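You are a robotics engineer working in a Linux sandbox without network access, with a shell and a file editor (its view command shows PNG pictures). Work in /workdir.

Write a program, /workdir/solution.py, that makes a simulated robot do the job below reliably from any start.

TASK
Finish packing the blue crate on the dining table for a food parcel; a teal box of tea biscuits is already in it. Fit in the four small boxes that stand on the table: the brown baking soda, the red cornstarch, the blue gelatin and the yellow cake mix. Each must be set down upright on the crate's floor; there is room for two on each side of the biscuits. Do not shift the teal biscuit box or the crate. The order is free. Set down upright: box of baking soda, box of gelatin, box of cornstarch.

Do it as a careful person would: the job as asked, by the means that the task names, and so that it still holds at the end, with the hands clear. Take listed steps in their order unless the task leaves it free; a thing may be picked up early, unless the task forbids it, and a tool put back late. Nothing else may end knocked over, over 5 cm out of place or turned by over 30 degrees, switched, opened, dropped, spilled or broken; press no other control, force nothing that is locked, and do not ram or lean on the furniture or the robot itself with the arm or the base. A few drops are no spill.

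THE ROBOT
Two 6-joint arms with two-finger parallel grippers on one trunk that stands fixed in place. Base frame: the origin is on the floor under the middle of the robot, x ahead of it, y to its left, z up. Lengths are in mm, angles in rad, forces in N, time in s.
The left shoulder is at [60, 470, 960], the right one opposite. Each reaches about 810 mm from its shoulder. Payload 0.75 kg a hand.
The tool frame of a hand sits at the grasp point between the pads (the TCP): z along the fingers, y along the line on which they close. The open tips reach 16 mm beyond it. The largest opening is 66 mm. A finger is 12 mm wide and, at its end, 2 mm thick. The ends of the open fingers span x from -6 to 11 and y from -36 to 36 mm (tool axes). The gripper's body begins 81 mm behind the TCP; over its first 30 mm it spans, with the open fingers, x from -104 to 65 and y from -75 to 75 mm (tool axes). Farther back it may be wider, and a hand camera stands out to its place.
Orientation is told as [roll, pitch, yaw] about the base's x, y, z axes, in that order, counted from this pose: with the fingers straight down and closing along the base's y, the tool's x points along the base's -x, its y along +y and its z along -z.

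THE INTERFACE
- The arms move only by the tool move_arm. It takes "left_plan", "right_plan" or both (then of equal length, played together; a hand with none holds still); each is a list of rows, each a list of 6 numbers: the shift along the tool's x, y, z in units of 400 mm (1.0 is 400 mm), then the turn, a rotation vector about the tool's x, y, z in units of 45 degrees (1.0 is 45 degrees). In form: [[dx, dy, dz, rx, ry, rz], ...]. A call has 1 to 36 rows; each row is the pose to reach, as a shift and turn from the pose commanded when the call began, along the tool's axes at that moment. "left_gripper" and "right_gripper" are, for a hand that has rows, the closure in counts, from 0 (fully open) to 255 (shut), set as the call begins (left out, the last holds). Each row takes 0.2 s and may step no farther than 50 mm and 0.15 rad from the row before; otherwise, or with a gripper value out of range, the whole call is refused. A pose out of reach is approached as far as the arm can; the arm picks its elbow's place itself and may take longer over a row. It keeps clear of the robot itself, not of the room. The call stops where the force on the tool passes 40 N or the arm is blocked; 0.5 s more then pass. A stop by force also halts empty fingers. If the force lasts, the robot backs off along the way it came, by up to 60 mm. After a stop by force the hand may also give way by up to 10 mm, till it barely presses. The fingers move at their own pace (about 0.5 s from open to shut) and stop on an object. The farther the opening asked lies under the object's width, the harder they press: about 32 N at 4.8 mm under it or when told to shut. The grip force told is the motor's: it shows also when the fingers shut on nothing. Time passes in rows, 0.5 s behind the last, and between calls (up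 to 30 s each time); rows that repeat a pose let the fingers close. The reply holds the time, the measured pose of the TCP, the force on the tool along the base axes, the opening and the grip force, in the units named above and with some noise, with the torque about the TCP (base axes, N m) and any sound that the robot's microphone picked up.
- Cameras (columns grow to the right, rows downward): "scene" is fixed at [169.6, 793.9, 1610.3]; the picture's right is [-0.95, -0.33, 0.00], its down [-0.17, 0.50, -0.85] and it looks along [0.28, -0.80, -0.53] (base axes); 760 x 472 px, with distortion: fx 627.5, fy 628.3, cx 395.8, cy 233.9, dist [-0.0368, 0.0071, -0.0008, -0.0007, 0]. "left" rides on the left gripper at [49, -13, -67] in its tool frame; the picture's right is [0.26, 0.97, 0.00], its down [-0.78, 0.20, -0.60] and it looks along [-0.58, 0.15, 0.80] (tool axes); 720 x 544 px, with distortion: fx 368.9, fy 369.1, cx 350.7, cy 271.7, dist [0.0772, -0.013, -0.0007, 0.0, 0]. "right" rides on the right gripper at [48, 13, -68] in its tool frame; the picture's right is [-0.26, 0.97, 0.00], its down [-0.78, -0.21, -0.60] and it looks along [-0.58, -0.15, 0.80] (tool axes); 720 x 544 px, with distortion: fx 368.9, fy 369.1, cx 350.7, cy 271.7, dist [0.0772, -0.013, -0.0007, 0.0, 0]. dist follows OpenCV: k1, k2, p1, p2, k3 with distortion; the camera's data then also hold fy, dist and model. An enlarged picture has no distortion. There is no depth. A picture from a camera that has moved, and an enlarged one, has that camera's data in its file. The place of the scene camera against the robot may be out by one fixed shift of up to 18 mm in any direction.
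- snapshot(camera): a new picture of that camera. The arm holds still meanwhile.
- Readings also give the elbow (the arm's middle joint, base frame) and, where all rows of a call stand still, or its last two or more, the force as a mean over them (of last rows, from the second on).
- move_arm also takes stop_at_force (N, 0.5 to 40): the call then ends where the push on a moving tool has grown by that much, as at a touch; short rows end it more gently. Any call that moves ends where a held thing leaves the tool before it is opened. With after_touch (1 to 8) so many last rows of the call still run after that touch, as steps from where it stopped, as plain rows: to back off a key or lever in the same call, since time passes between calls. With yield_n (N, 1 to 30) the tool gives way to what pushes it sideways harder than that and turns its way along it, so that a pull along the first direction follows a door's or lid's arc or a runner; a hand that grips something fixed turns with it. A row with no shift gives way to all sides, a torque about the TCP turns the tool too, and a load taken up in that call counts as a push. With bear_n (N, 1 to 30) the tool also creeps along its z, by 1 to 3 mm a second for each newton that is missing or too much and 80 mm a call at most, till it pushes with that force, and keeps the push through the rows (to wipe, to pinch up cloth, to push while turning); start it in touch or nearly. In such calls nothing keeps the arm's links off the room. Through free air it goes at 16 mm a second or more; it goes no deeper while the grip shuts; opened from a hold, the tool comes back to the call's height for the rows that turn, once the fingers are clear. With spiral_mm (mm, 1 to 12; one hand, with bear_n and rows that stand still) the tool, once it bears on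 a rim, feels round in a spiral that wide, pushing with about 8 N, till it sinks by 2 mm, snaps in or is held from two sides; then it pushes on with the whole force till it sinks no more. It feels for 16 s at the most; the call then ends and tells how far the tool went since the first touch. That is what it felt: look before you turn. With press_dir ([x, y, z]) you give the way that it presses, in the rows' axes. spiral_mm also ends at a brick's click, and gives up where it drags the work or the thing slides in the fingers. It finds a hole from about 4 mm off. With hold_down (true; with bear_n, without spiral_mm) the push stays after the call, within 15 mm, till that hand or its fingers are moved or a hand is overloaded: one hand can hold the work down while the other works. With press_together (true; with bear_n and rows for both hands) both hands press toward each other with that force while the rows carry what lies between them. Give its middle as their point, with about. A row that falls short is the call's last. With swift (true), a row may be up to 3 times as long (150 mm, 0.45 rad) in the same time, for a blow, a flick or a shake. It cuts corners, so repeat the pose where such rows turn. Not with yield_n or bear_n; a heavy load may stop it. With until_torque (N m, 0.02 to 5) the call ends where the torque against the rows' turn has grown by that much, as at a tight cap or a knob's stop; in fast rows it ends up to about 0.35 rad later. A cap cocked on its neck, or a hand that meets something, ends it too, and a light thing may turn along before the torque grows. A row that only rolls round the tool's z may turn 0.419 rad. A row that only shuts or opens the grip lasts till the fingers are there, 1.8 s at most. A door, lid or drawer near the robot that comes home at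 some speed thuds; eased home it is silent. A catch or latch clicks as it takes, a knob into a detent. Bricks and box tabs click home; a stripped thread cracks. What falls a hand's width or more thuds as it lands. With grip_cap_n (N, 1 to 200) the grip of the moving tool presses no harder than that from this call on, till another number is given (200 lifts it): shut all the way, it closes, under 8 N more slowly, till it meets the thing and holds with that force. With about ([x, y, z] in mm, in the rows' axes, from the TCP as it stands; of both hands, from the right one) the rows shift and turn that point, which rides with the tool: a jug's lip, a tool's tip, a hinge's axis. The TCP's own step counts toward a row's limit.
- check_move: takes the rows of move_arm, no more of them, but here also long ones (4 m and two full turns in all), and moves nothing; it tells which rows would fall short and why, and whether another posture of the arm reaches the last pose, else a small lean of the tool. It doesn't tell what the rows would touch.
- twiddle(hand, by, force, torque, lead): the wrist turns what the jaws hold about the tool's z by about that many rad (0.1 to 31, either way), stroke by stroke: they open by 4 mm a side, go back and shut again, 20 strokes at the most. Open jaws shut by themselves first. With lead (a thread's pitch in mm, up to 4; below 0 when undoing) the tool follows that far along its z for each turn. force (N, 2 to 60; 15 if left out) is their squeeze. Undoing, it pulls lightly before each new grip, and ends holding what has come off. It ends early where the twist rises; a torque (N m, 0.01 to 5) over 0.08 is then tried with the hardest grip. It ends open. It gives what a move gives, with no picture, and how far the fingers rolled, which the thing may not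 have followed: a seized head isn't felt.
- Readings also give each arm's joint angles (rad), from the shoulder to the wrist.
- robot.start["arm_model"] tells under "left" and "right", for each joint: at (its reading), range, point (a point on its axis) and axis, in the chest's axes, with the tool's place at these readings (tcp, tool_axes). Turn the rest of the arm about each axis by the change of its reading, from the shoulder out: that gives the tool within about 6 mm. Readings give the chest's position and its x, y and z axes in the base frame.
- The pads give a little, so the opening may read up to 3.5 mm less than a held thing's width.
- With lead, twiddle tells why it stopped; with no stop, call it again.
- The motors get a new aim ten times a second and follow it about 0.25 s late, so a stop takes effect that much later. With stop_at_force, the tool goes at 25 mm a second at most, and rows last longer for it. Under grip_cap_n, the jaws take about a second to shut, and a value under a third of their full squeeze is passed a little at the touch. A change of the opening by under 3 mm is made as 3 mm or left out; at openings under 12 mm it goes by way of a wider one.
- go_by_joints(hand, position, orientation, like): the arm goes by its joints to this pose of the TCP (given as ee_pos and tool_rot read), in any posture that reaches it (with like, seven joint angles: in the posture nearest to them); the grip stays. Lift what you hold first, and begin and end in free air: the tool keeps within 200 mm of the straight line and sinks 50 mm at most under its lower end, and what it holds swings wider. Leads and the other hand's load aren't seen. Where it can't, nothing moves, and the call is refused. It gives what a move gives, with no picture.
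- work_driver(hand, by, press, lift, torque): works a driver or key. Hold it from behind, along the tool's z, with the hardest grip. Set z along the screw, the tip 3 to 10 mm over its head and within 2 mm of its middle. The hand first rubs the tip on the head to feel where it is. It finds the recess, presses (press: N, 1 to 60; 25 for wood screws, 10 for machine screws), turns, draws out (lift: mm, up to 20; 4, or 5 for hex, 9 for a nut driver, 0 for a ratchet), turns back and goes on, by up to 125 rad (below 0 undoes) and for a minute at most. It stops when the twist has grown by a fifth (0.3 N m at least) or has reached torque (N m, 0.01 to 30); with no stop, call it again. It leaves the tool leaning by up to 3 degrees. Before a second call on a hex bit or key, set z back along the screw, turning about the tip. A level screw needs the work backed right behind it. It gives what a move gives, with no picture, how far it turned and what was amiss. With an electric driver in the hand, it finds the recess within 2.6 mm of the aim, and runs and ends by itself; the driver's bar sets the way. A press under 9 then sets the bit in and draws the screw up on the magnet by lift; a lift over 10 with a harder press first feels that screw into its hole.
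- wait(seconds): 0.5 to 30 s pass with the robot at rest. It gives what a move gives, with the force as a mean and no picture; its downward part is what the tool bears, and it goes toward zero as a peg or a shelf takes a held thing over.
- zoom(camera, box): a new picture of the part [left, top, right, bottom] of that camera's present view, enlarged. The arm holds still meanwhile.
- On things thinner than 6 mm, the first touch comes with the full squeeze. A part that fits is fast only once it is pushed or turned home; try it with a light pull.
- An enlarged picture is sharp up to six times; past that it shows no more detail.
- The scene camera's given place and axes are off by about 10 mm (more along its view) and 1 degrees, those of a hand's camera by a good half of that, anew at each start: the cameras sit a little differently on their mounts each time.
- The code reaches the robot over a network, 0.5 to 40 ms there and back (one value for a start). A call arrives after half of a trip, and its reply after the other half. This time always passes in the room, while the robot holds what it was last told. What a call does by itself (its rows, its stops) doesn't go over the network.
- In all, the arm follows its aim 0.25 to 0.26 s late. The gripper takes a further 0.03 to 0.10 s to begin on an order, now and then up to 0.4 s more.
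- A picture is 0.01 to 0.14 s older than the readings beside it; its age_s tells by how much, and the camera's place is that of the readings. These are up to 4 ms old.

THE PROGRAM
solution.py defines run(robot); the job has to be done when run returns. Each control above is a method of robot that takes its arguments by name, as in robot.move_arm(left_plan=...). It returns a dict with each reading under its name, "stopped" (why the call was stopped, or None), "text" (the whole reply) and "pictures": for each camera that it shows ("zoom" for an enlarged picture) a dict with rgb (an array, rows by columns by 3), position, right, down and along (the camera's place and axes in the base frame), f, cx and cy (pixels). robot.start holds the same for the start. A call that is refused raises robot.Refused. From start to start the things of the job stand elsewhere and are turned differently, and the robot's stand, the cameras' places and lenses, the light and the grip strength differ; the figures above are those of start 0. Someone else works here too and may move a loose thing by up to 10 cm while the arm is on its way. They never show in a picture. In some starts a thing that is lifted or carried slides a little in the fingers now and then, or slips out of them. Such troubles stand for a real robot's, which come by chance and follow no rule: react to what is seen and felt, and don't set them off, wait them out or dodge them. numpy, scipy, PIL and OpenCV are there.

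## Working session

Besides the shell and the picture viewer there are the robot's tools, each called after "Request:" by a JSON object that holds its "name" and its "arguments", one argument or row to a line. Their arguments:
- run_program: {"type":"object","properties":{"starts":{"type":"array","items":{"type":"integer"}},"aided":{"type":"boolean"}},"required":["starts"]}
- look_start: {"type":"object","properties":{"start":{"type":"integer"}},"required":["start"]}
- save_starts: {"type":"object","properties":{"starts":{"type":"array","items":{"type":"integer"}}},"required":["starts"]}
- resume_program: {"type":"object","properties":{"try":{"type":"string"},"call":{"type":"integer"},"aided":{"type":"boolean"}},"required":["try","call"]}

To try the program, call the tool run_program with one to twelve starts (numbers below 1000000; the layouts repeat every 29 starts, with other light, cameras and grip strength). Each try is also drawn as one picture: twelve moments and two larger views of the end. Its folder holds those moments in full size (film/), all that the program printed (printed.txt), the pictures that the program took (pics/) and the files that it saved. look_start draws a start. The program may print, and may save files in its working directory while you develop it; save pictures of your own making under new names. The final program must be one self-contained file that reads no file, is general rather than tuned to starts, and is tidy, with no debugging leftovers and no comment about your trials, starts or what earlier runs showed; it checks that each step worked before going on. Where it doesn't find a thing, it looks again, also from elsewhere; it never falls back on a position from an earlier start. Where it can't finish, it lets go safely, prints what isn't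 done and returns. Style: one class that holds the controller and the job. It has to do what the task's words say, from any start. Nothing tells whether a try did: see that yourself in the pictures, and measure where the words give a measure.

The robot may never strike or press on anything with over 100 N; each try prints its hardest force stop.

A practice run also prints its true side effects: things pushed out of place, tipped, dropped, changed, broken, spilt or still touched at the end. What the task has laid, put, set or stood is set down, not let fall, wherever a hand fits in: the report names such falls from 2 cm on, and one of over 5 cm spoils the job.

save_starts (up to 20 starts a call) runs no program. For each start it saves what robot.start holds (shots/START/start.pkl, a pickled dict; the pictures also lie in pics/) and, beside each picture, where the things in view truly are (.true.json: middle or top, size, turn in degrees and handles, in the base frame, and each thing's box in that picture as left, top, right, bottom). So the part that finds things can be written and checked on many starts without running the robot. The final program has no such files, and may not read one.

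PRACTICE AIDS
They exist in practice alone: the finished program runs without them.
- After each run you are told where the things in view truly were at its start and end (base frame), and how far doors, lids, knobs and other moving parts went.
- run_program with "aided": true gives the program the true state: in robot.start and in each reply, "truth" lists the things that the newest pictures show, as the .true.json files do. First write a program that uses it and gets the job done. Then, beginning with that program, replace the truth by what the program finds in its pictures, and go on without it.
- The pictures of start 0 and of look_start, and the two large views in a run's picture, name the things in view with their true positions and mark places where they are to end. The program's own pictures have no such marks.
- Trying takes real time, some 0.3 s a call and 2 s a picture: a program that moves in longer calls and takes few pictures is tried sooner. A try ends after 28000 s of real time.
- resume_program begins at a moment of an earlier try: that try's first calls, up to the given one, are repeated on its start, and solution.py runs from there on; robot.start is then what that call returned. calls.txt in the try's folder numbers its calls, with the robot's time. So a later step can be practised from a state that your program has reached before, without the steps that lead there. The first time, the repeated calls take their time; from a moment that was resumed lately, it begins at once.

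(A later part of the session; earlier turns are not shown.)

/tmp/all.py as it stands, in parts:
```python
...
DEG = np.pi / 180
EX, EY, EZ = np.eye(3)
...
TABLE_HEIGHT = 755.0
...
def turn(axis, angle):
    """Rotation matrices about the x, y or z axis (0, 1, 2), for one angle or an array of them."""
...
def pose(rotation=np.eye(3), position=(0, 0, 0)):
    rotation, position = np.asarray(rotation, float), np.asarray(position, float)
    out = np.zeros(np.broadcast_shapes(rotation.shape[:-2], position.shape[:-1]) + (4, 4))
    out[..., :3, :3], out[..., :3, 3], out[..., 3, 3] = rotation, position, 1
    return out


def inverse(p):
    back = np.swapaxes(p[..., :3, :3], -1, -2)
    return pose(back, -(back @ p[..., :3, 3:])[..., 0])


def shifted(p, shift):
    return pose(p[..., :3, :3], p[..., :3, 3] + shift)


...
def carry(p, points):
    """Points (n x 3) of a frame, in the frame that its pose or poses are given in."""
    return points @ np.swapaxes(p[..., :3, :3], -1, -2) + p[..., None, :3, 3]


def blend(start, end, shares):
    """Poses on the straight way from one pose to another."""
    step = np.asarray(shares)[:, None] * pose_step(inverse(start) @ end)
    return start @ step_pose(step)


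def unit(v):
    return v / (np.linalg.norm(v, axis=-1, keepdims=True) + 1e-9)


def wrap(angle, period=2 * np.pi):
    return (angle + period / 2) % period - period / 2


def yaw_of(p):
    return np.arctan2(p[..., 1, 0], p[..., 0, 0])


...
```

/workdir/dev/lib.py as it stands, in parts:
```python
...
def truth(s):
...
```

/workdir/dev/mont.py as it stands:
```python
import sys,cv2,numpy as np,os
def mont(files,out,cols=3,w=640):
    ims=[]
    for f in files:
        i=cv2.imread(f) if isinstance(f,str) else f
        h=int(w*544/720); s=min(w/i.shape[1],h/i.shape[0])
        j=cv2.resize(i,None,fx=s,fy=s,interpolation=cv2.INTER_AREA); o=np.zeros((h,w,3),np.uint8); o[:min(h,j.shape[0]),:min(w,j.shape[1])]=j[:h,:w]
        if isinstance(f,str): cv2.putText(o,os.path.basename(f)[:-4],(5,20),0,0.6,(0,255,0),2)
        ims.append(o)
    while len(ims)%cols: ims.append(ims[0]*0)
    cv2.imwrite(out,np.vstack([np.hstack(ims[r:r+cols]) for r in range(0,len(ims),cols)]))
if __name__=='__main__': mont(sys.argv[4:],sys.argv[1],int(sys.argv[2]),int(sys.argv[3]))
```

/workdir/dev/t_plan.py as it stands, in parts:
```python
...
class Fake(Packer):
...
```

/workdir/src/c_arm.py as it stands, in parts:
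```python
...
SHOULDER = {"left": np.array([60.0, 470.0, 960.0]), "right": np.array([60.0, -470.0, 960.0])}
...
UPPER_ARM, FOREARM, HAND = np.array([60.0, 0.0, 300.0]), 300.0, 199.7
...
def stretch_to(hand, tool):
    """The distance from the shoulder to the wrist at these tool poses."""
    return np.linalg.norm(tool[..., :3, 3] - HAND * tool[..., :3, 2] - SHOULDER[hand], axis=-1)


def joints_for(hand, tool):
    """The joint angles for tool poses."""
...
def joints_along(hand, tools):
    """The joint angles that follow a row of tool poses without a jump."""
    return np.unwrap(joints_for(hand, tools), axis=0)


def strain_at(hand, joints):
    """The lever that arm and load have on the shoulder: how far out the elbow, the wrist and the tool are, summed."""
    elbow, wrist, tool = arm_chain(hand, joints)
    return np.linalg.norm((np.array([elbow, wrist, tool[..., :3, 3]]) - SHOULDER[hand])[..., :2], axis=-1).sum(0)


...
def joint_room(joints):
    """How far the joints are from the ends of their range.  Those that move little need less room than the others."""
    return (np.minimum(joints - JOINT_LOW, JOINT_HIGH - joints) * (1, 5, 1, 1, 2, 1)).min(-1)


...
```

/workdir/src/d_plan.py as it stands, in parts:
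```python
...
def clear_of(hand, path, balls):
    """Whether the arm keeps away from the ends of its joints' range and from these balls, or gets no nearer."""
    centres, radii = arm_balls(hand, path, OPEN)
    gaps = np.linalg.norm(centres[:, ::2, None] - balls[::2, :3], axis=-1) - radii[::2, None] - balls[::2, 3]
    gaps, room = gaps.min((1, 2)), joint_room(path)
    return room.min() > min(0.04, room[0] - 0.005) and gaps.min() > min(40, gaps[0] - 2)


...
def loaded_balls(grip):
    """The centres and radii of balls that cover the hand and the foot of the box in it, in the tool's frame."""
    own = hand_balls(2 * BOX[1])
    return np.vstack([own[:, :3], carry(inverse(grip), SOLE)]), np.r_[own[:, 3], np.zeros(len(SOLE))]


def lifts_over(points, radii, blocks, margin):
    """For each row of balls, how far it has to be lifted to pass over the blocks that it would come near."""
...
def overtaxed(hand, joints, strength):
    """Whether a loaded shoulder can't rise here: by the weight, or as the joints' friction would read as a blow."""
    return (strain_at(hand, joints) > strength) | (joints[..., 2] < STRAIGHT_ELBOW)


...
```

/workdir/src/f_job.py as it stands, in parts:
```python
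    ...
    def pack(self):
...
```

```bash
cd /workdir; cat src/e_filter.py; cat dev/t_plan.py
```

```text
# ---------------------------------------------------------------------------------------------------------------------
# The controller and the job

# The filter's state: six numbers for each of these.
PARTS = ["scene", "table", "crate", "biscuits", *BOXES] + [hand + part for hand in HANDS for part in (" joints", " mount")]
PART = {name: slice(6 * k, 6 * k + 6) for k, name in enumerate(PARTS)}
MODELS = {"crate": crate_model(), "biscuits": biscuit_model(), **{name: box_model(c) for name, c in BOXES.items()}}


# Where the left hand's camera looks from; the right one is opposite.  Between transfers the hands wait at the first.
LOOKOUTS = np.array([(300, 400, 1150), (510, 400, 1120), (270, 150, 1160), (430, 560, 1080), (400, 240, 1120)], float)
UPRIGHT = turn(2, np.arange(0, 180, 15) * DEG)
ROW_UNITS = np.array([400.0] * 3 + [45 * DEG] * 3)
GRIP_FORCE = 12


def require(condition, trouble):
    if not condition:
        raise RuntimeError(trouble)


def doubt(x, y, z, roll, pitch, yaw, pivot=(0, 0, 0)):
    """The covariance of a pose from its spreads in mm and degrees; it turns about the pivot."""
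    lever = np.eye(6)
    lever[:3, 3:] = np.cross(np.eye(3), pivot)
    return lever @ np.diag(np.array([x, y, z, roll * DEG, pitch * DEG, yaw * DEG]) ** 2) @ lever.T


def resting(shift, yaw):
    return doubt(shift, shift, 0.3, 0.1, 0.1, yaw)


def solid_blocks(name, place):
    if name != "crate":
        return [(place, BISCUITS if name == "biscuits" else BOX)]
    walls = [(axis * s * (CRATE - WALL / 2), CRATE * (1 - axis) + axis * WALL / 2) for axis in (EX, EY) for s in (-1, 1)]
    return [(place @ pose(position=middle), half) for middle, half in walls]


class Packer:
    """Keeps the estimate of the scene, drives the arms and packs the crate."""

    def __init__(self, robot):
        self.robot = robot
        self.rng = np.random.default_rng(0)
        self.state, self.cov = np.zeros(6 * len(PARTS)), np.zeros((6 * len(PARTS),) * 2)
        self.anchor, self.holder, self.ground = {}, {}, np.zeros((0, 2))
        self.strength, self.doubts = 1495, {name: np.zeros(len(HOLDS)) for name in BOXES}
        self.arms = {hand: Record(bias=np.zeros(6), way=np.zeros(6)) for hand in HANDS}
        self.read(robot.start)
        self.reset("scene", doubt(14, 14, 24, 1.1, 1.1, 1.1))
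        self.reset("table", doubt(0, 0, 3, 0, 0, 0))
        self.lenses = {camera: make_view(robot.start["pictures"][camera]) for camera in CAMERAS}
        for camera, lens in self.lenses.items():
            lens.camera, lens.readings = camera, self.arms
        for hand, arm in self.arms.items():
            arm.command, arm.mount = arm.tool, inverse(arm.tool) @ self.lenses[hand].given
            self.reset(hand + " mount", doubt(3.5, 3.5, 7, 0.45, 0.45, 0.45))
            self.reset(hand + " joints", np.diag((np.array([1.1, 0.7, 0.8, 2.5, 1.4, 2.5]) * DEG) ** 2))

    def read(self, reply):
        for hand, arm in self.arms.items():
            arm.joints = np.delete(reply[hand + "_joint angles"], 2) * JOINT_SIGN[hand]
            arm.tool = pose(Rotation.from_euler("xyz", reply[hand + "_tool_rot"]).as_matrix() @ DOWN, reply[hand + "_ee_pos"])
            arm.width, arm.force = reply[hand + "_width"], np.array(reply[hand + "_wrist_force"])

    # ----- The estimate

    def reset(self, name, covariance, anchor=None):
        """Begin anew with one part of the state."""
        part = PART[name]
        self.state[part], self.cov[part], self.cov[:, part] = 0, 0, 0
        self.cov[part, part] = covariance
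        if anchor is not None:
            self.anchor[name] = anchor

    def loosen(self, name, covariance):
        self.cov[PART[name], PART[name]] += covariance

    def true_joints(self, hand):
        return self.arms[hand].joints + self.state[PART[hand + " joints"]]

    def true_tool(self, hand, state=None, reading=None):
        state, reading = self.state if state is None else state, reading or self.arms[hand]
        error = inverse(tool_at(hand, reading.joints)) @ tool_at(hand, reading.joints + state[..., PART[hand + " joints"]])
        return reading.tool @ error

    def camera(self, view, state=None):
        state = self.state if state is None else state
        if view.camera == "scene":
            return view.given @ step_pose(state[..., PART["scene"]])
        mount = self.arms[view.camera].mount @ step_pose(state[..., PART[view.camera + " mount"]])
        return self.true_tool(view.camera, state, view.readings[view.camera]) @ mount

    def where(self, name, state=None, view=None):
        """The pose of a thing, or of a hand's fingers; in a view, as the arms stood when it was taken."""
        state = self.state if state is None else state
        hand = name if name in HANDS else self.holder.get(name)
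        tool = hand and self.true_tool(hand, state, view and view.readings[hand])
        if name in HANDS:
            return tool
        anchor, step = self.anchor[name], step_pose(state[..., PART[name]])
        place = pose(step[..., :3, :3] @ anchor[:3, :3], anchor[:3, 3] + step[..., :3, 3])
        return tool @ place if hand else shifted(place, state[..., PART["table"]][..., :3])

    def blocks(self, without=()):
        return [block for name in self.anchor if name not in without for block in solid_blocks(name, self.where(name))]

    def balls(self, hand):
        return np.column_stack(arm_balls(hand, self.true_joints(hand), self.arms[hand].width))

    # ----- Seeing

    def view(self, camera, points=None):
        """A new view, enlarged to the part that holds these points; None if they are out of it."""
        if points is not None:
            lens = self.lenses[camera]
            seen, size = carry(inverse(self.camera(lens)), points), np.array(lens.usable.shape[::-1])
            pixels = np.clip(project(lens, seen), 0, size)
            low, high = pixels.min(0), pixels.max(0)
            if seen[:, 2].max() < 20 or (high - low).min() < 20:
                return None
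            part = size * max(((high - low) / size).max(), 0.2)
            if part[0] < 0.75 * size[0] and seen[:, 2].min() > 20:
                low = np.clip((low + high - part) / 2, 0, size - part)
                reply = self.robot.zoom(camera=camera, box=np.r_[low, low + part].astype(int).tolist())
                return self.view_of(camera, reply["pictures"]["zoom"])
        return self.view_of(camera, self.robot.snapshot(camera=camera)["pictures"][camera])

    def look_at(self, names, margin, cameras=CAMERAS):
        points = np.concatenate([self.where(name)[:3, 3] + corners(np.array([margin, margin, 90])) for name in names])
        return list(filter(None, (self.view(camera, points) for camera in cameras)))

    def view_of(self, camera, picture):
        view = make_view(picture)
        view.camera, view.balls = camera, np.concatenate([self.balls(hand) for hand in HANDS if hand != camera])
        view.readings = {hand: Record(**vars(arm)) for hand, arm in self.arms.items()}
        if camera in HANDS:
            view.readings[camera].tool = view.given @ inverse(self.arms[camera].mount)
            if self.arms[camera].width > 60:
                self.follow(camera, [view], least=0.85)
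            for s in (-1, 1):
                finger = (FINGER_OUTLINE + EY * self.arms[camera].width / 2) * (1, s, 1)
                blank_out(view.usable, view, carry(inverse(self.camera(view)) @ self.where(camera, view=view), finger))
        return view

    def measure(self, view, name, search=None):
        """Fit a thing or the fingers in a view, as far around as the estimate's doubt or else the search's."""
        states = self.state + np.vstack([np.zeros(len(self.state)), 1e-4 * np.eye(len(self.state))])
        relative = inverse(self.camera(view, states)) @ self.where(name, states, view)
        predicted, jacobian = relative[0], pose_step(inverse(relative[0]) @ relative[1:]).T / 1e-4
        eye = inverse(predicted)[:3, 3]
        noise = doubt(0.6, 0.6, 0.6, 0.1, 0.1, 0.1, eye) + doubt(0.5, 0.5, 0.5, 0.3, 0.3, 0.3)
        spread = jacobian @ self.cov @ jacobian.T + noise
        if search is not None:
            spread = np.linalg.inv(np.linalg.inv(spread) + np.linalg.inv(search))
        if name in HANDS:
            model, blocks, balls = finger_model(view.readings[name].width), [], np.zeros((0, 4))
        else:
            model, back = MODELS[name], inverse(self.where(name, view=view))
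            blocks = [(back @ place, half - 0.5) for place, half in self.blocks([name])]
            if name == "crate":
                blocks += [(shifted(place, -2.5 * EZ), np.where(half > WALL, half - (9, 9, 2.5), 0.5))
                           for place, half in solid_blocks(name, np.eye(4))]
            balls = view.balls.copy()
            balls[:, :3] = carry(back, balls[:, :3])

        def hidden(points, seen_from):
            return behind_blocks(seen_from, points, blocks) | behind_balls(eye, points + eye - seen_from, balls)

        fit = fit_body(view, model, predicted, spread, hidden, self.rng)
        if fit:
            fit.jacobian, fit.noise, fit.miss = jacobian, noise, pose_step(inverse(predicted) @ fit.relative)
        return fit

    def absorb(self, fit):
        soften = np.linalg.inv(np.eye(6) + fit.normal @ fit.noise)
        normal, pull = soften @ fit.normal, soften @ (fit.normal @ fit.miss + fit.slope)
        link = self.cov @ fit.jacobian.T
        gain = link @ np.linalg.inv(np.eye(6) + normal @ fit.jacobian @ link)
        self.state = self.state + gain @ pull
        self.cov = self.cov - gain @ normal @ link.T
        self.cov = (self.cov + self.cov.T) / 2

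    def follow(self, name, views, search=None, least=0.56):
        """Fit a thing in each view and take in the good fits.  The merit is above 0 if they speak for its pose."""
        due = merit = 0
        for view in views:
            fit = self.measure(view, name, search)
            if fit:
                due, merit = due + fit.count, merit + fit.count * max(fit.support - 0.62, -0.08)
                latitude = min(fit.latitude, 15)
                if fit.support > least + 0.007 * latitude and fit.count * fit.support > 8 + 3 * latitude:
                    self.absorb(fit)
        return Record(due=due, merit=merit, sure=merit > 5 + 0.02 * due)

    def best_of(self, trials):
        """Follow a thing from each trial's guess of its pose.  Gives the best result, with its estimate not taken in."""
        before, results = (self.state, self.cov, self.anchor), [Record(due=0, merit=-np.inf, sure=False)]
        for name, guess, prior, views, *search in trials:
            self.state, self.cov, self.anchor = (part.copy() for part in before)
            self.reset(name, prior, guess)
            result = self.follow(name, views, *search)
            result.name, result.place, result.estimate = name, self.where(name), (self.state, self.cov, self.anchor)
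            results.append(result)
        self.state, self.cov, self.anchor = before
        return max(results, key=lambda result: result.merit)

    def adopt(self, result):
        if result.sure:
            self.state, self.cov, self.anchor = result.estimate
        return result.sure

    def scores(self, names, view, attitudes, spots, depth):
        """Scores by thing, attitude and spot in one view, outside the boxes that are known."""
        camera, unexplained = self.camera(view), view.usable.copy()
        for name in set(BOXES) & set(self.anchor):
            blank_out(unexplained, view, carry(inverse(camera) @ self.where(name, view=view), corners(BOX)))
        models = [MODELS[name] for name in names]
        return np.stack([pair_scores(view, camera, unexplained, models, each, spots, depth) for each in attitudes], 1)

    def spot_crate(self, views):
        """Roughly where the crate is, or None.  Each view is searched by itself, as they aren't yet in line."""
        spots = grid(np.array([550, 0, TABLE_HEIGHT + CRATE[2]]), (260, 500), 16)
        attitudes = turn(2, np.arange(-90, 90, 15) * DEG)
        best = self.best_of(("crate", guess, resting(80, 20), [view], doubt(14, 14, 14, 2, 2, 6)) for view in views
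                            for guess in best_poses(self.scores(["crate"], view, attitudes, spots, 16)[0],
                                                    attitudes, spots, 4, 30))
        return pose(turn(2, yaw_of(best.place)), np.r_[best.place[:2, 3], spots[0, 2]]) if best.sure else None

    def find_boxes(self, names, views, spots, attitudes):
        """Search for boxes at these spots, and take in one after the other, the plainest first."""
        while names := [name for name in names if name not in self.anchor]:
            free = spots
            for block in self.blocks():
                free = free[block_distance(free, *block) > 14]
            scores = sum(self.scores(names, view, attitudes, free, 8) for view in views)
            if not self.adopt(self.best_of((name, guess, resting(7, 8), views) for name, score in zip(names, scores)
                                           for guess in best_poses(score, attitudes, free, 4, 24))):
                break
from lib import *
class Fake(Packer):
    def send(self,hand,tools,**o):
        arm=self.arms[hand]; self.rows=getattr(self,'rows',0)+len(tools)
        d=pose_step(inverse(np.concatenate([arm.command[None],tools[:-1]]))@tools)
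        assert np.linalg.norm(d[:,:3],axis=1).max()<50 and np.linalg.norm(d[:,3:],axis=1).max()<.15
        arm.command=tools[-1]; aim=joints_for(hand,tools)
        self.q5=min(self.q5,aim[:,4].min())
        arm.joints=aim[-1]-joint_lag(hand,aim[-1],arm.way,len(self.held_by(hand))); arm.tool=tool_at(hand,arm.joints)
        if hand+'_gripper' in o: arm.width=max(44,66*(1-o[hand+'_gripper']/255))
    def survey(self):
        for n,P in self.th.items(): self.reset(n,resting(1,1),P)
        self.review([])
    def review(self,n):
        for h in HANDS: self.watch(h,self.where('crate')[:3,3])
    def look_at(self,*a): return []
    def confirm(self,*a): pass
    def check_hold(self,*a): pass
    def take_note(self,t): self.trace.append('!!'+str(t))
    def choose(self,held=None):
        t=time.process_time(); s=super().choose(held); self.slow=max(self.slow,time.process_time()-t)
        if s and not self.trace: self.trace.append('cost %.1f'%s.cost)
        if s and (held or s.drags):
            T=self.true_tool(s.hand) if held else self.where(s.name)@s.grasp; E=s.end@s.grip; c=self.where('crate')
            k=0 if held else wrap(np.arctan2(-s.grasp[0,1],s.grasp[1,1]),np.pi)/DEG
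            self.trace.append('%s %s%.0f%s>%s(%.0f,%.0f,%.0f) %.0f/%.0f %.0f/%.0f'%(s.name[:2],s.hand[0].upper(),np.arccos(min(1,-s.grip[2,2]))/DEG,'sk%.0f'%k if abs(k)>1 else '','IN' if s.packs else 'drag' if s.drags else 'tab',*(s.end-c)[:2,3],yaw_of(s.end)/DEG,stretch_to(s.hand,T),stretch_to(s.hand,E),*[strain_at(s.hand,joints_for(s.hand,x))/10 for x in (T,E)]))
        return s
def shake(th,rng):
    n=rng.choice(list(BOXES))
    for _ in range(200):
        a,r=rng.uniform(0,7),rng.uniform(40,100); P=shifted(th[n],r*np.array([np.cos(a),np.sin(a),0]))
        bl=[b for m in th if m!=n for b in solid_blocks(m,th[m])]; pts=carry(P,SOLE+30*EZ)
        if min(block_distance(pts,*b).min() for b in bl)>15 and block_distance(pts,th['crate'],CRATE).min()>0 and pts[:,0].min()>th['crate'][0,3]-165: th[n]=P; return '%s@(%.0f,%.0f,%.0f)'%(n[:2],*P[:2,3],yaw_of(P)/DEG)
if __name__=='__main__':
  for s in (range(int(sys.argv[1]),int(sys.argv[3]) if len(sys.argv)>3 else 29,int(sys.argv[2])) if ',' not in sys.argv[1] else eval(sys.argv[1])):
    d=pickle.load(open(f'../shots/{s%29}/start.pkl','rb')); t0=time.time()
    p=Fake(Record(start=d,Refused=KeyError)); p.th=truth(s); p.trace=[]; p.q5=9; p.slow=0
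    note=shake(p.th,np.random.default_rng(s)) if s>=29 else ''
    try: p.pack()
    except RuntimeError as e: p.trace.append('STOP %s'%e)
    print(s,note,'FAIL' if not all(map(p.packed,BOXES)) else '','%.0f/%.0fs q5 %.0f'%(p.slow,time.time()-t0,p.q5/DEG),' | '.join(p.trace),flush=True)
```

```bash
cd /workdir/dev; cat lib.py; python build.py logger.py 2>&1 | tail -3; cat build.py; (timeout 500 python t_plan.py "5,7,9" | cut -c1-900) & (timeout 500 python t_plan.py "10,11,15,24" | cut -c1-900); wait
```

```text
import sys,glob; sys.path.insert(0,'/workdir/dev')
import os; os.environ['OMP_NUM_THREADS']='1'; os.environ['OPENBLAS_NUM_THREADS']='1'
import pickle, json, time
import build; open('/tmp/all.py','w').write(build.text()); exec(compile(build.text(),'/tmp/all.py','exec'))
from mont import mont
cv2.setNumThreads(1)
np.set_printoptions(precision=1,suppress=True,linewidth=200)
def draw(im,view,model,rel,hidden=lambda P,e:np.zeros(len(P),bool),col=(0,255,0),k=1):
    e=visible_edges(view,model,rel,hidden)
    for p,n in zip(e.pixel,e.normal):
        t=n[::-1]*(1,-1)*1.5
        cv2.line(im,tuple((((p-t+.5)*k-.5)*16).astype(int)),tuple((((p+t+.5)*k-.5)*16).astype(int)),col,1,cv2.LINE_AA,4)
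def bgr(view,k=1): return cv2.resize(view.image[:,:,::-1].clip(0,255).astype(np.uint8),None,fx=k,fy=k)
def overlay(p,v,k=1):
    im=bgr(v,k)
    for n in p.anchor: draw(im,v,MODELS[n],inverse(p.camera(v))@p.where(n,view=v),k=k)
    return im
def truth(s):
    th={}
    for ss in (s%29,s%29+29):
      for f in glob.glob(f'/workdir/shots/{ss}/pics/*.true.json'):
        for t in json.load(open(f))['things']:
            n='crate' if 'crate' in t['name'] else 'biscuits' if 'biscuit' in t['name'] else t['name'][7:]
            th[n]=pose(turn(2,(t['yaw']-90*(n=='biscuits'))*DEG),t['centre'])
    th.setdefault('biscuits',shifted(th['crate'],-11*EZ))
    return th
def err(A,B): return np.r_[A[:3,3]-B[:3,3],wrap(yaw_of(A)-yaw_of(B),np.pi)/DEG]
def support_picture(p,v,names,k=1):
    global visible_edges
    im=bgr(v,k); keep=visible_edges; last=[]
    def spy(*a): e=keep(*a); last.append(e); return e
    for n in names:
        globals()['visible_edges']=spy; last.clear(); f=p.measure(v,n); globals()['visible_edges']=keep
        if not f: continue
        e=last[-1]; pl,w=edge_candidates(v,e,6); sh=np.hypot(.9,.35*e.scale)
        tot=(w*np.exp(-.5*((pl-(e.jacobian@f.step)[:,None])/sh[:,None])**2)).sum(-1); tr=tot/(tot+.08)
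        for q,t in zip(e.pixel,tr): cv2.circle(im,tuple((((q+.5)*k-.5)*16).astype(int)),24,(0,int(255*min(1,2*t)),int(255*min(1,2-2*t))),-1,cv2.LINE_AA,4)
        cv2.putText(im,'%.2f/%d'%(f.support,f.count),tuple(np.clip(e.pixel.mean(0)*k,20,600).astype(int)),0,.6,(255,255,255),2)
    return im
import glob,sys
def text(): return ''.join(open(f).read() for f in sorted(glob.glob('/workdir/src/*.py')))
if __name__=='__main__':
    open('/workdir/solution.py','w').write(text()+''.join('\n'+open(f).read() for f in sys.argv[1:]))
5   2/12s q5 13 cost 13.6 | co R0>IN(-74,-50,0) 443/496 99/117 | ba R55>IN(74,50,0) 397/526 109/143 | ca L30>tab(-72,192,-90) 460/521 114/133 | ca R45>IN(74,-37,60) 546/499 144/133 | ge L64>tab(-72,192,-90) 533/464 146/128 | ge R45>IN(-74,50,0) 546/450 144/118
7  FAIL 2/39s q5 23 cost 23.5 | co R0>IN(-74,-60,0) 427/491 94/115 | ca L30>tab(-72,192,-90) 442/521 112/133 | ca R55>IN(74,50,0) 527/526 142/143 | ge L64>drag(-48,192,-105) 552/531 150/139 | ge R45>IN(74,-37,60) 539/499 144/133 | ge R30>IN(74,-37,60) 542/537 138/138 | ge R30>IN(74,-37,60) 542/537 138/138 | co R64>IN(-74,50,0) 334/424 94/117 | ge R55>IN(74,-37,60) 481/479 130/131 | ge R64>IN(74,-37,60) 467/465 129/130 | ge R45>IN(74,-37,60) 503/499 133/133 | ge R55>IN(74,-37,60) 481/479 130/131 | ge R64>IN(74,-37,60) 467/465 129/130 | ge R45>IN(74,-37,60) 503/499 133/133 | ge R30>IN(74,-37,60) 542/537 138/138 | ge R55>IN(74,-37,60) 481/479 130/131 | co R15>IN(-74,50,0) 523/517 126/127 | co R45>IN(-74,50,0) 454/450 117/118 | co R30>IN(-74,50,0) 486/481 121/122 | co R55>IN(-74,50,0) 437/434 116/117 | ge R64>IN(74,-37,60) 467/465 129/130 | ge R45>IN(74,-37,60) 503/499 133/133 | ge R30>IN(74
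9   2/15s q5 13 cost 13.6 | co R0>IN(-74,-50,0) 403/496 87/117 | ca L30>tab(-72,192,-90) 424/521 107/133 | ca R55>IN(74,50,0) 527/526 142/143 | ba R30>IN(74,-37,60) 540/537 139/138 | ge L64>tab(-72,192,-90) 533/464 146/128 | ge R45>IN(-74,50,0) 546/450 144/118
10   2/9s q5 11 cost 16.0 | co R0>tab(-48,-192,60) 506/539 117/129 | co R72>IN(74,37,60) 376/570 108/160 | ba R64>IN(74,-60,0) 449/542 128/150 | ca L55>IN(-74,-37,-60) 383/545 107/152 | ge L64>IN(-74,60,0) 535/527 148/142
11  FAIL 2/65s q5 27 cost 24.1 | co R15>tab(0,-168,0) 456/543 108/135 | co R30>tab(0,-168,0) 500/495 127/128 | co R45>tab(0,-168,0) 457/453 122/123 | co R55>tab(0,-168,0) 434/431 119/120 | co R15>tab(0,-168,0) 548/543 135/135 | co R64>tab(0,-168,0) 417/416 118/119 | co R30>tab(0,-168,0) 500/495 127/128 | co R45>tab(0,-168,0) 457/453 122/123 | co R72>tab(0,-168,0) 407/407 118/119 | co R55>tab(0,-168,0) 433/431 119/120 | co R15>tab(0,-168,0) 548/543 135/135 | co R64>tab(0,-168,0) 417/416 118/119 | co R30>tab(0,-168,0) 500/495 127/128 | co R45>tab(0,-168,0) 457/453 122/123 | co R72>tab(0,-168,0) 407/407 118/119 | co R55>tab(0,-168,0) 433/431 119/120 | co R15>tab(0,-168,0) 548/543 135/135 | co R64>tab(0,-168,0) 417/416 118/119 | co R30>tab(0,-168,0) 500/495 127/128 | co R45>tab(0,-168,0) 457/453 122/123 | co R72>tab(0,-168,0) 407/407 118/119 | co R55>tab(0,-168,0) 433/431 119/120 | co R15>ta
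15  FAIL 2/37s q5 20 cost 13.0 | ba R45>IN(74,-50,0) 529/513 143/137 | co R0>IN(-74,-50,0) 460/525 104/125 | ca L45>IN(-74,37,-60) 463/521 118/142 | ge L45>tab(72,216,-15) 532/512 141/139 | ge L55>tab(72,192,-15) 490/504 135/140 | ge L64>tab(72,216,-15) 488/472 138/135 | ge L45>tab(72,216,-15) 516/512 138/139 | ge L72>tab(72,216,-15) 461/462 133/134 | ge L55>tab(72,192,-15) 490/504 135/140 | ge L64>tab(72,216,-15) 488/472 138/135 | ge L45>tab(72,216,-15) 516/512 138/139 | ge L72>tab(72,216,-15) 461/462 133/134 | ge L55>tab(72,192,-15) 490/504 135/140 | ge L64>tab(72,216,-15) 488/472 138/135 | ge L30>drag(48,216,-15) 557/538 145/140 | ge L30>tab(48,216,-15) 543/538 140/140 | ge L30>tab(48,216,-15) 543/538 140/140 | ge L30>tab(48,216,-15) 543/538 140/140 | ge L45>tab(72,216,-15) 497/512 133/139 | ge L72>tab(72,216,-15) 461/462 133/134 | ge L55>tab(72,192,-15) 490/504 135/140 | ge L64>tab(7
24   3/20s q5 13 cost 13.6 | ba R55>IN(74,50,0) 460/526 121/143 | ca L30>tab(-72,192,-90) 430/521 107/133 | co R0>IN(-74,-50,0) 408/496 89/117 | ca R45>IN(74,-37,60) 546/499 144/133 | ge L64>tab(-72,192,-90) 533/464 146/128 | ge R45>IN(-74,50,0) 546/450 144/118
```

```bash
cd /workdir/dev; cat > t_why.py <<'EOF'
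from t_plan import *
import t_plan, lib
G=lib.__dict__
def why(hand, first, grip, end, blocks, balls, strength):
    last, shares, (points, radii) = end @ grip, np.linspace(0, 1, 41), loaded_balls(grip)
    outward = turn(2, joints_for(hand, last)[0])[:, 0]
    swivel = wrap(yaw_of(end) - yaw_of(first @ inverse(grip)))
    turned = blend(pose(turn(2, swivel) @ first[:3, :3]), pose(last[:3, :3]), shares)
    axes = turn(2, swivel * (shares - 1)) @ turned[:, :3, :3]
    strength = max(strength, strain_at(hand, joints_for(hand, first))) + 10
    out=[]
    for margin, pull, pivot in itertools.product((8,), (0, 40, 90, -40), (0, -HAND)):
        ends = carry(np.array([first, shifted(last, -6 * outward)]), pivot * EZ[None])[:, 0]
        track = ends[0] + (ends[1] - ends[0]) * shares[:, None]
        track += pull * np.sin(np.pi * shares)[:, None] * unit((SHOULDER[hand] - track) * (1, 1, 0))
        tools = pose(axes, track - pivot * axes[..., 2])
        moved = carry(tools, points)
        lifts = np.maximum(lifts_over(moved, radii, blocks, margin), TABLE_HEIGHT + 26 - moved[..., 2].min(-1))
        heights = tools[:, 2, 3] + np.maximum(lifts, 0)
        heights = np.max([heights, np.r_[heights[1:], 0], np.r_[0, heights[:-1]]], 0)
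        tools[:, 2, 3] = np.minimum(np.maximum.accumulate(heights), np.maximum.accumulate(heights[::-1])[::-1])
        down = blend(shifted(tools[-1], 6 * outward), last, shares[::4])
        tools = np.concatenate([blend(first, tools[0], shares[::8]), tools[1:], down])
        path = joints_along(hand, tools)
        steps = np.diff(path, axis=0)
        hard = (strain_at(hand, path[1:]) > strength) | overtaxed(hand, path[1:], strength) & (steps[:, 2] > 0)
        r=np.minimum(steps[:,1],0)*hard/DEG
        out.append('   pull %d piv %d: rise %.1f/%.1f/%.1f stretch %.0f clear %d room %.2f top %.0f maxstrain %.0f'%(pull,pivot,r[:5].sum(),r[5:-11].sum(),r[-11:].sum(),stretch_to(hand,tools[6:]).max(),clear_of(hand,path,balls),joint_room(path).min(),tools[:,2,3].max()-last[2,3],strain_at(hand,path).max()))
    return out
orig=G['carry_path']; cnt=[0]
def spy(hand, first, grip, end, blocks, balls, strength):
    r=orig(hand, first, grip, end, blocks, balls, strength)
    if r is None and cnt[0]<int(sys.argv[2]):
        cnt[0]+=1
        b=first@inverse(grip)
        print('REJ',hand,'lean %.0f'%(np.arccos(min(1,-grip[2,2]))/DEG),'from',b[:2,3],'%.0f'%(yaw_of(b)/DEG),'to',end[:2,3]-C[:2,3],'%.0f'%(yaw_of(end)/DEG),'strain %.0f stretch %.0f'%(strain_at(hand,joints_for(hand,end@grip)),stretch_to(hand,end@grip)))
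        print('\n'.join(why(hand, first, grip, end, blocks, balls, strength)))
    if cnt[0]>=int(sys.argv[2]): raise SystemExit
    return r
G['carry_path']=spy
s=int(sys.argv[1]); d=pickle.load(open(f'../shots/{s%29}/start.pkl','rb'))
p=Fake(Record(start=d,Refused=KeyError)); p.th=truth(s); p.trace=[]; p.q5=9; p.slow=0; C=p.th['crate']; print('crate',C[:3,3],yaw_of(C)/DEG)
try: p.pack()
finally: print(p.trace)
EOF
for s in 7 11 15; do timeout 100 python t_why.py $s 2; done
```

```text
crate [ 530. -150.  805.] 0.0
REJ left lean 55 from [416.  78.] -40 to [-74.2  20. ] -60 strain 1527 stretch 549
   pull 0 piv 0: rise 0.0/0.0/0.0 stretch 567 clear 0 room -0.05 top 112 maxstrain 1527
   pull 0 piv -199: rise 0.0/0.0/0.0 stretch 567 clear 0 room -0.06 top 112 maxstrain 1527
   pull 40 piv 0: rise 0.0/0.0/0.0 stretch 567 clear 0 room -0.06 top 112 maxstrain 1527
   pull 40 piv -199: rise 0.0/0.0/0.0 stretch 567 clear 0 room -0.07 top 112 maxstrain 1527
   pull 90 piv 0: rise 0.0/0.0/0.0 stretch 567 clear 0 room -0.03 top 112 maxstrain 1527
   pull 90 piv -199: rise 0.0/0.0/0.0 stretch 567 clear 0 room -0.04 top 112 maxstrain 1527
   pull -40 piv 0: rise 0.0/0.0/0.0 stretch 567 clear 0 room -0.03 top 112 maxstrain 1527
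   pull -40 piv -199: rise 0.0/0.0/0.0 stretch 567 clear 0 room -0.01 top 112 maxstrain 1527
REJ left lean 72 from [582.9  32.6] -73 to [-74.2  37. ] -60 strain 1460 stretch 505
   pull 0 piv 0: rise 0.0/0.0/0.0 stretch 523 clear 0 room -0.06 top 112 maxstrain 1470
   pull 0 piv -199: rise 0.0/0.0/0.0 stretch 523 clear 0 room -0.06 top 112 maxstrain 1470
   pull 40 piv 0: rise 0.0/0.0/0.0 stretch 520 clear 0 room -0.06 top 112 maxstrain 1470
   pull 40 piv -199: rise 0.0/0.0/0.0 stretch 520 clear 0 room -0.06 top 112 maxstrain 1470
   pull 90 piv 0: rise 0.0/0.0/0.0 stretch 516 clear 0 room -0.06 top 112 maxstrain 1470
   pull 90 piv -199: rise 0.0/0.0/0.0 stretch 516 clear 0 room -0.06 top 112 maxstrain 1470
   pull -40 piv 0: rise 0.0/0.0/0.0 stretch 557 clear 0 room -0.06 top 156 maxstrain 1493
   pull -40 piv -199: rise 0.0/0.0/0.0 stretch 558 clear 0 room -0.06 top 156 maxstrain 1496
['cost 23.5', 'co R0>IN(-74,-60,0) 427/491 94/115', 'ca L30>tab(-72,192,-90) 442/521 112/133', 'ca R55>IN(74,50,0) 527/526 142/143']
crate [580. -50. 805.] 0.0
REJ right lean 72 from [ 719. -209.] -2 to [74.2 37. ] 60 strain 1600 stretch 570
   pull 0 piv 0: rise 0.0/0.0/0.0 stretch 574 clear 0 room -1.95 top 112 maxstrain 1600
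   pull 0 piv -199: rise 0.0/0.0/0.0 stretch 574 clear 0 room -0.12 top 112 maxstrain 1600
   pull 40 piv 0: rise 0.0/0.0/0.0 stretch 574 clear 0 room -1.93 top 112 maxstrain 1600
   pull 40 piv -199: rise 0.0/0.0/0.0 stretch 574 clear 0 room -1.93 top 112 maxstrain 1600
   pull 90 piv 0: rise 0.0/0.0/0.0 stretch 574 clear 0 room -1.93 top 112 maxstrain 1600
   pull 90 piv -199: rise 0.0/0.0/0.0 stretch 574 clear 0 room -1.93 top 112 maxstrain 1600
   pull -40 piv 0: rise 0.0/-0.1/0.0 stretch 574 clear 0 room -0.02 top 112 maxstrain 1600
   pull -40 piv -199: rise 0.0/-15.5/0.0 stretch 597 clear 1 room 0.28 top 112 maxstrain 1656
REJ right lean 72 from [ 500. -270.] 0 to [74.2 37. ] 60 strain 1600 stretch 570
   pull 0 piv 0: rise 0.0/0.0/0.0 stretch 574 clear 0 room -1.93 top 112 maxstrain 1600
   pull 0 piv -199: rise 0.0/0.0/0.0 stretch 574 clear 0 room -1.93 top 112 maxstrain 1600
   pull 40 piv 0: rise 0.0/0.0/0.0 stretch 574 clear 0 room -1.93 top 112 maxstrain 1600
   pull 40 piv -199: rise 0.0/0.0/0.0 stretch 574 clear 0 room -1.93 top 112 maxstrain 1600
   pull 90 piv 0: rise 0.0/0.0/0.0 stretch 574 clear 0 room -1.93 top 112 maxstrain 1600
   pull 90 piv -199: rise 0.0/0.0/0.0 stretch 574 clear 0 room -1.93 top 112 maxstrain 1600
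   pull -40 piv 0: rise 0.0/0.0/0.0 stretch 574 clear 0 room -1.93 top 112 maxstrain 1600
   pull -40 piv -199: rise 0.0/0.0/0.0 stretch 574 clear 0 room -1.93 top 112 maxstrain 1600
[]
crate [ 530. -100.  805.] 0.0
REJ left lean 72 from [600. 120.] 0 to [74.2 37. ] -60 strain 1614 stretch 571
   pull 0 piv 0: rise 0.0/0.0/0.0 stretch 580 clear 0 room -2.17 top 112 maxstrain 1614
   pull 0 piv -199: rise 0.0/0.0/0.0 stretch 580 clear 0 room -0.18 top 112 maxstrain 1614
   pull 40 piv 0: rise 0.0/0.0/0.0 stretch 580 clear 0 room -2.17 top 112 maxstrain 1614
   pull 40 piv -199: rise 0.0/0.0/0.0 stretch 580 clear 0 room -2.17 top 112 maxstrain 1614
   pull 90 piv 0: rise 0.0/0.0/0.0 stretch 580 clear 0 room -2.17 top 112 maxstrain 1614
   pull 90 piv -199: rise 0.0/0.0/0.0 stretch 580 clear 0 room -2.17 top 112 maxstrain 1614
   pull -40 piv 0: rise 0.0/0.0/0.0 stretch 580 clear 0 room -0.09 top 112 maxstrain 1614
   pull -40 piv -199: rise 0.0/-2.7/0.0 stretch 582 clear 1 room 0.11 top 112 maxstrain 1614
REJ left lean 72 from [602.1 115.9] -15 to [74.2 37. ] -60 strain 1614 stretch 571
   pull 0 piv 0: rise 0.0/0.0/0.0 stretch 580 clear 0 room -2.17 top 112 maxstrain 1614
   pull 0 piv -199: rise 0.0/0.0/0.0 stretch 580 clear 0 room -2.17 top 112 maxstrain 1614
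   pull 40 piv 0: rise 0.0/0.0/0.0 stretch 580 clear 0 room -2.17 top 112 maxstrain 1614
   pull 40 piv -199: rise 0.0/0.0/0.0 stretch 580 clear 0 room -2.17 top 112 maxstrain 1614
   pull 90 piv 0: rise 0.0/0.0/0.0 stretch 580 clear 0 room -2.17 top 112 maxstrain 1614
   pull 90 piv -199: rise 0.0/0.0/0.0 stretch 580 clear 0 room -2.17 top 112 maxstrain 1614
   pull -40 piv 0: rise 0.0/0.0/0.0 stretch 580 clear 0 room -0.16 top 112 maxstrain 1614
   pull -40 piv -199: rise 0.0/-0.8/0.0 stretch 580 clear 0 room -0.07 top 112 maxstrain 1614
['cost 13.0', 'ba R45>IN(74,-50,0) 529/513 143/137', 'co R0>IN(-74,-50,0) 460/525 104/125', 'ca L45>IN(-74,37,-60) 463/521 118/142', 'ge L45>tab(72,216,-15) 532/512 141/139']
```

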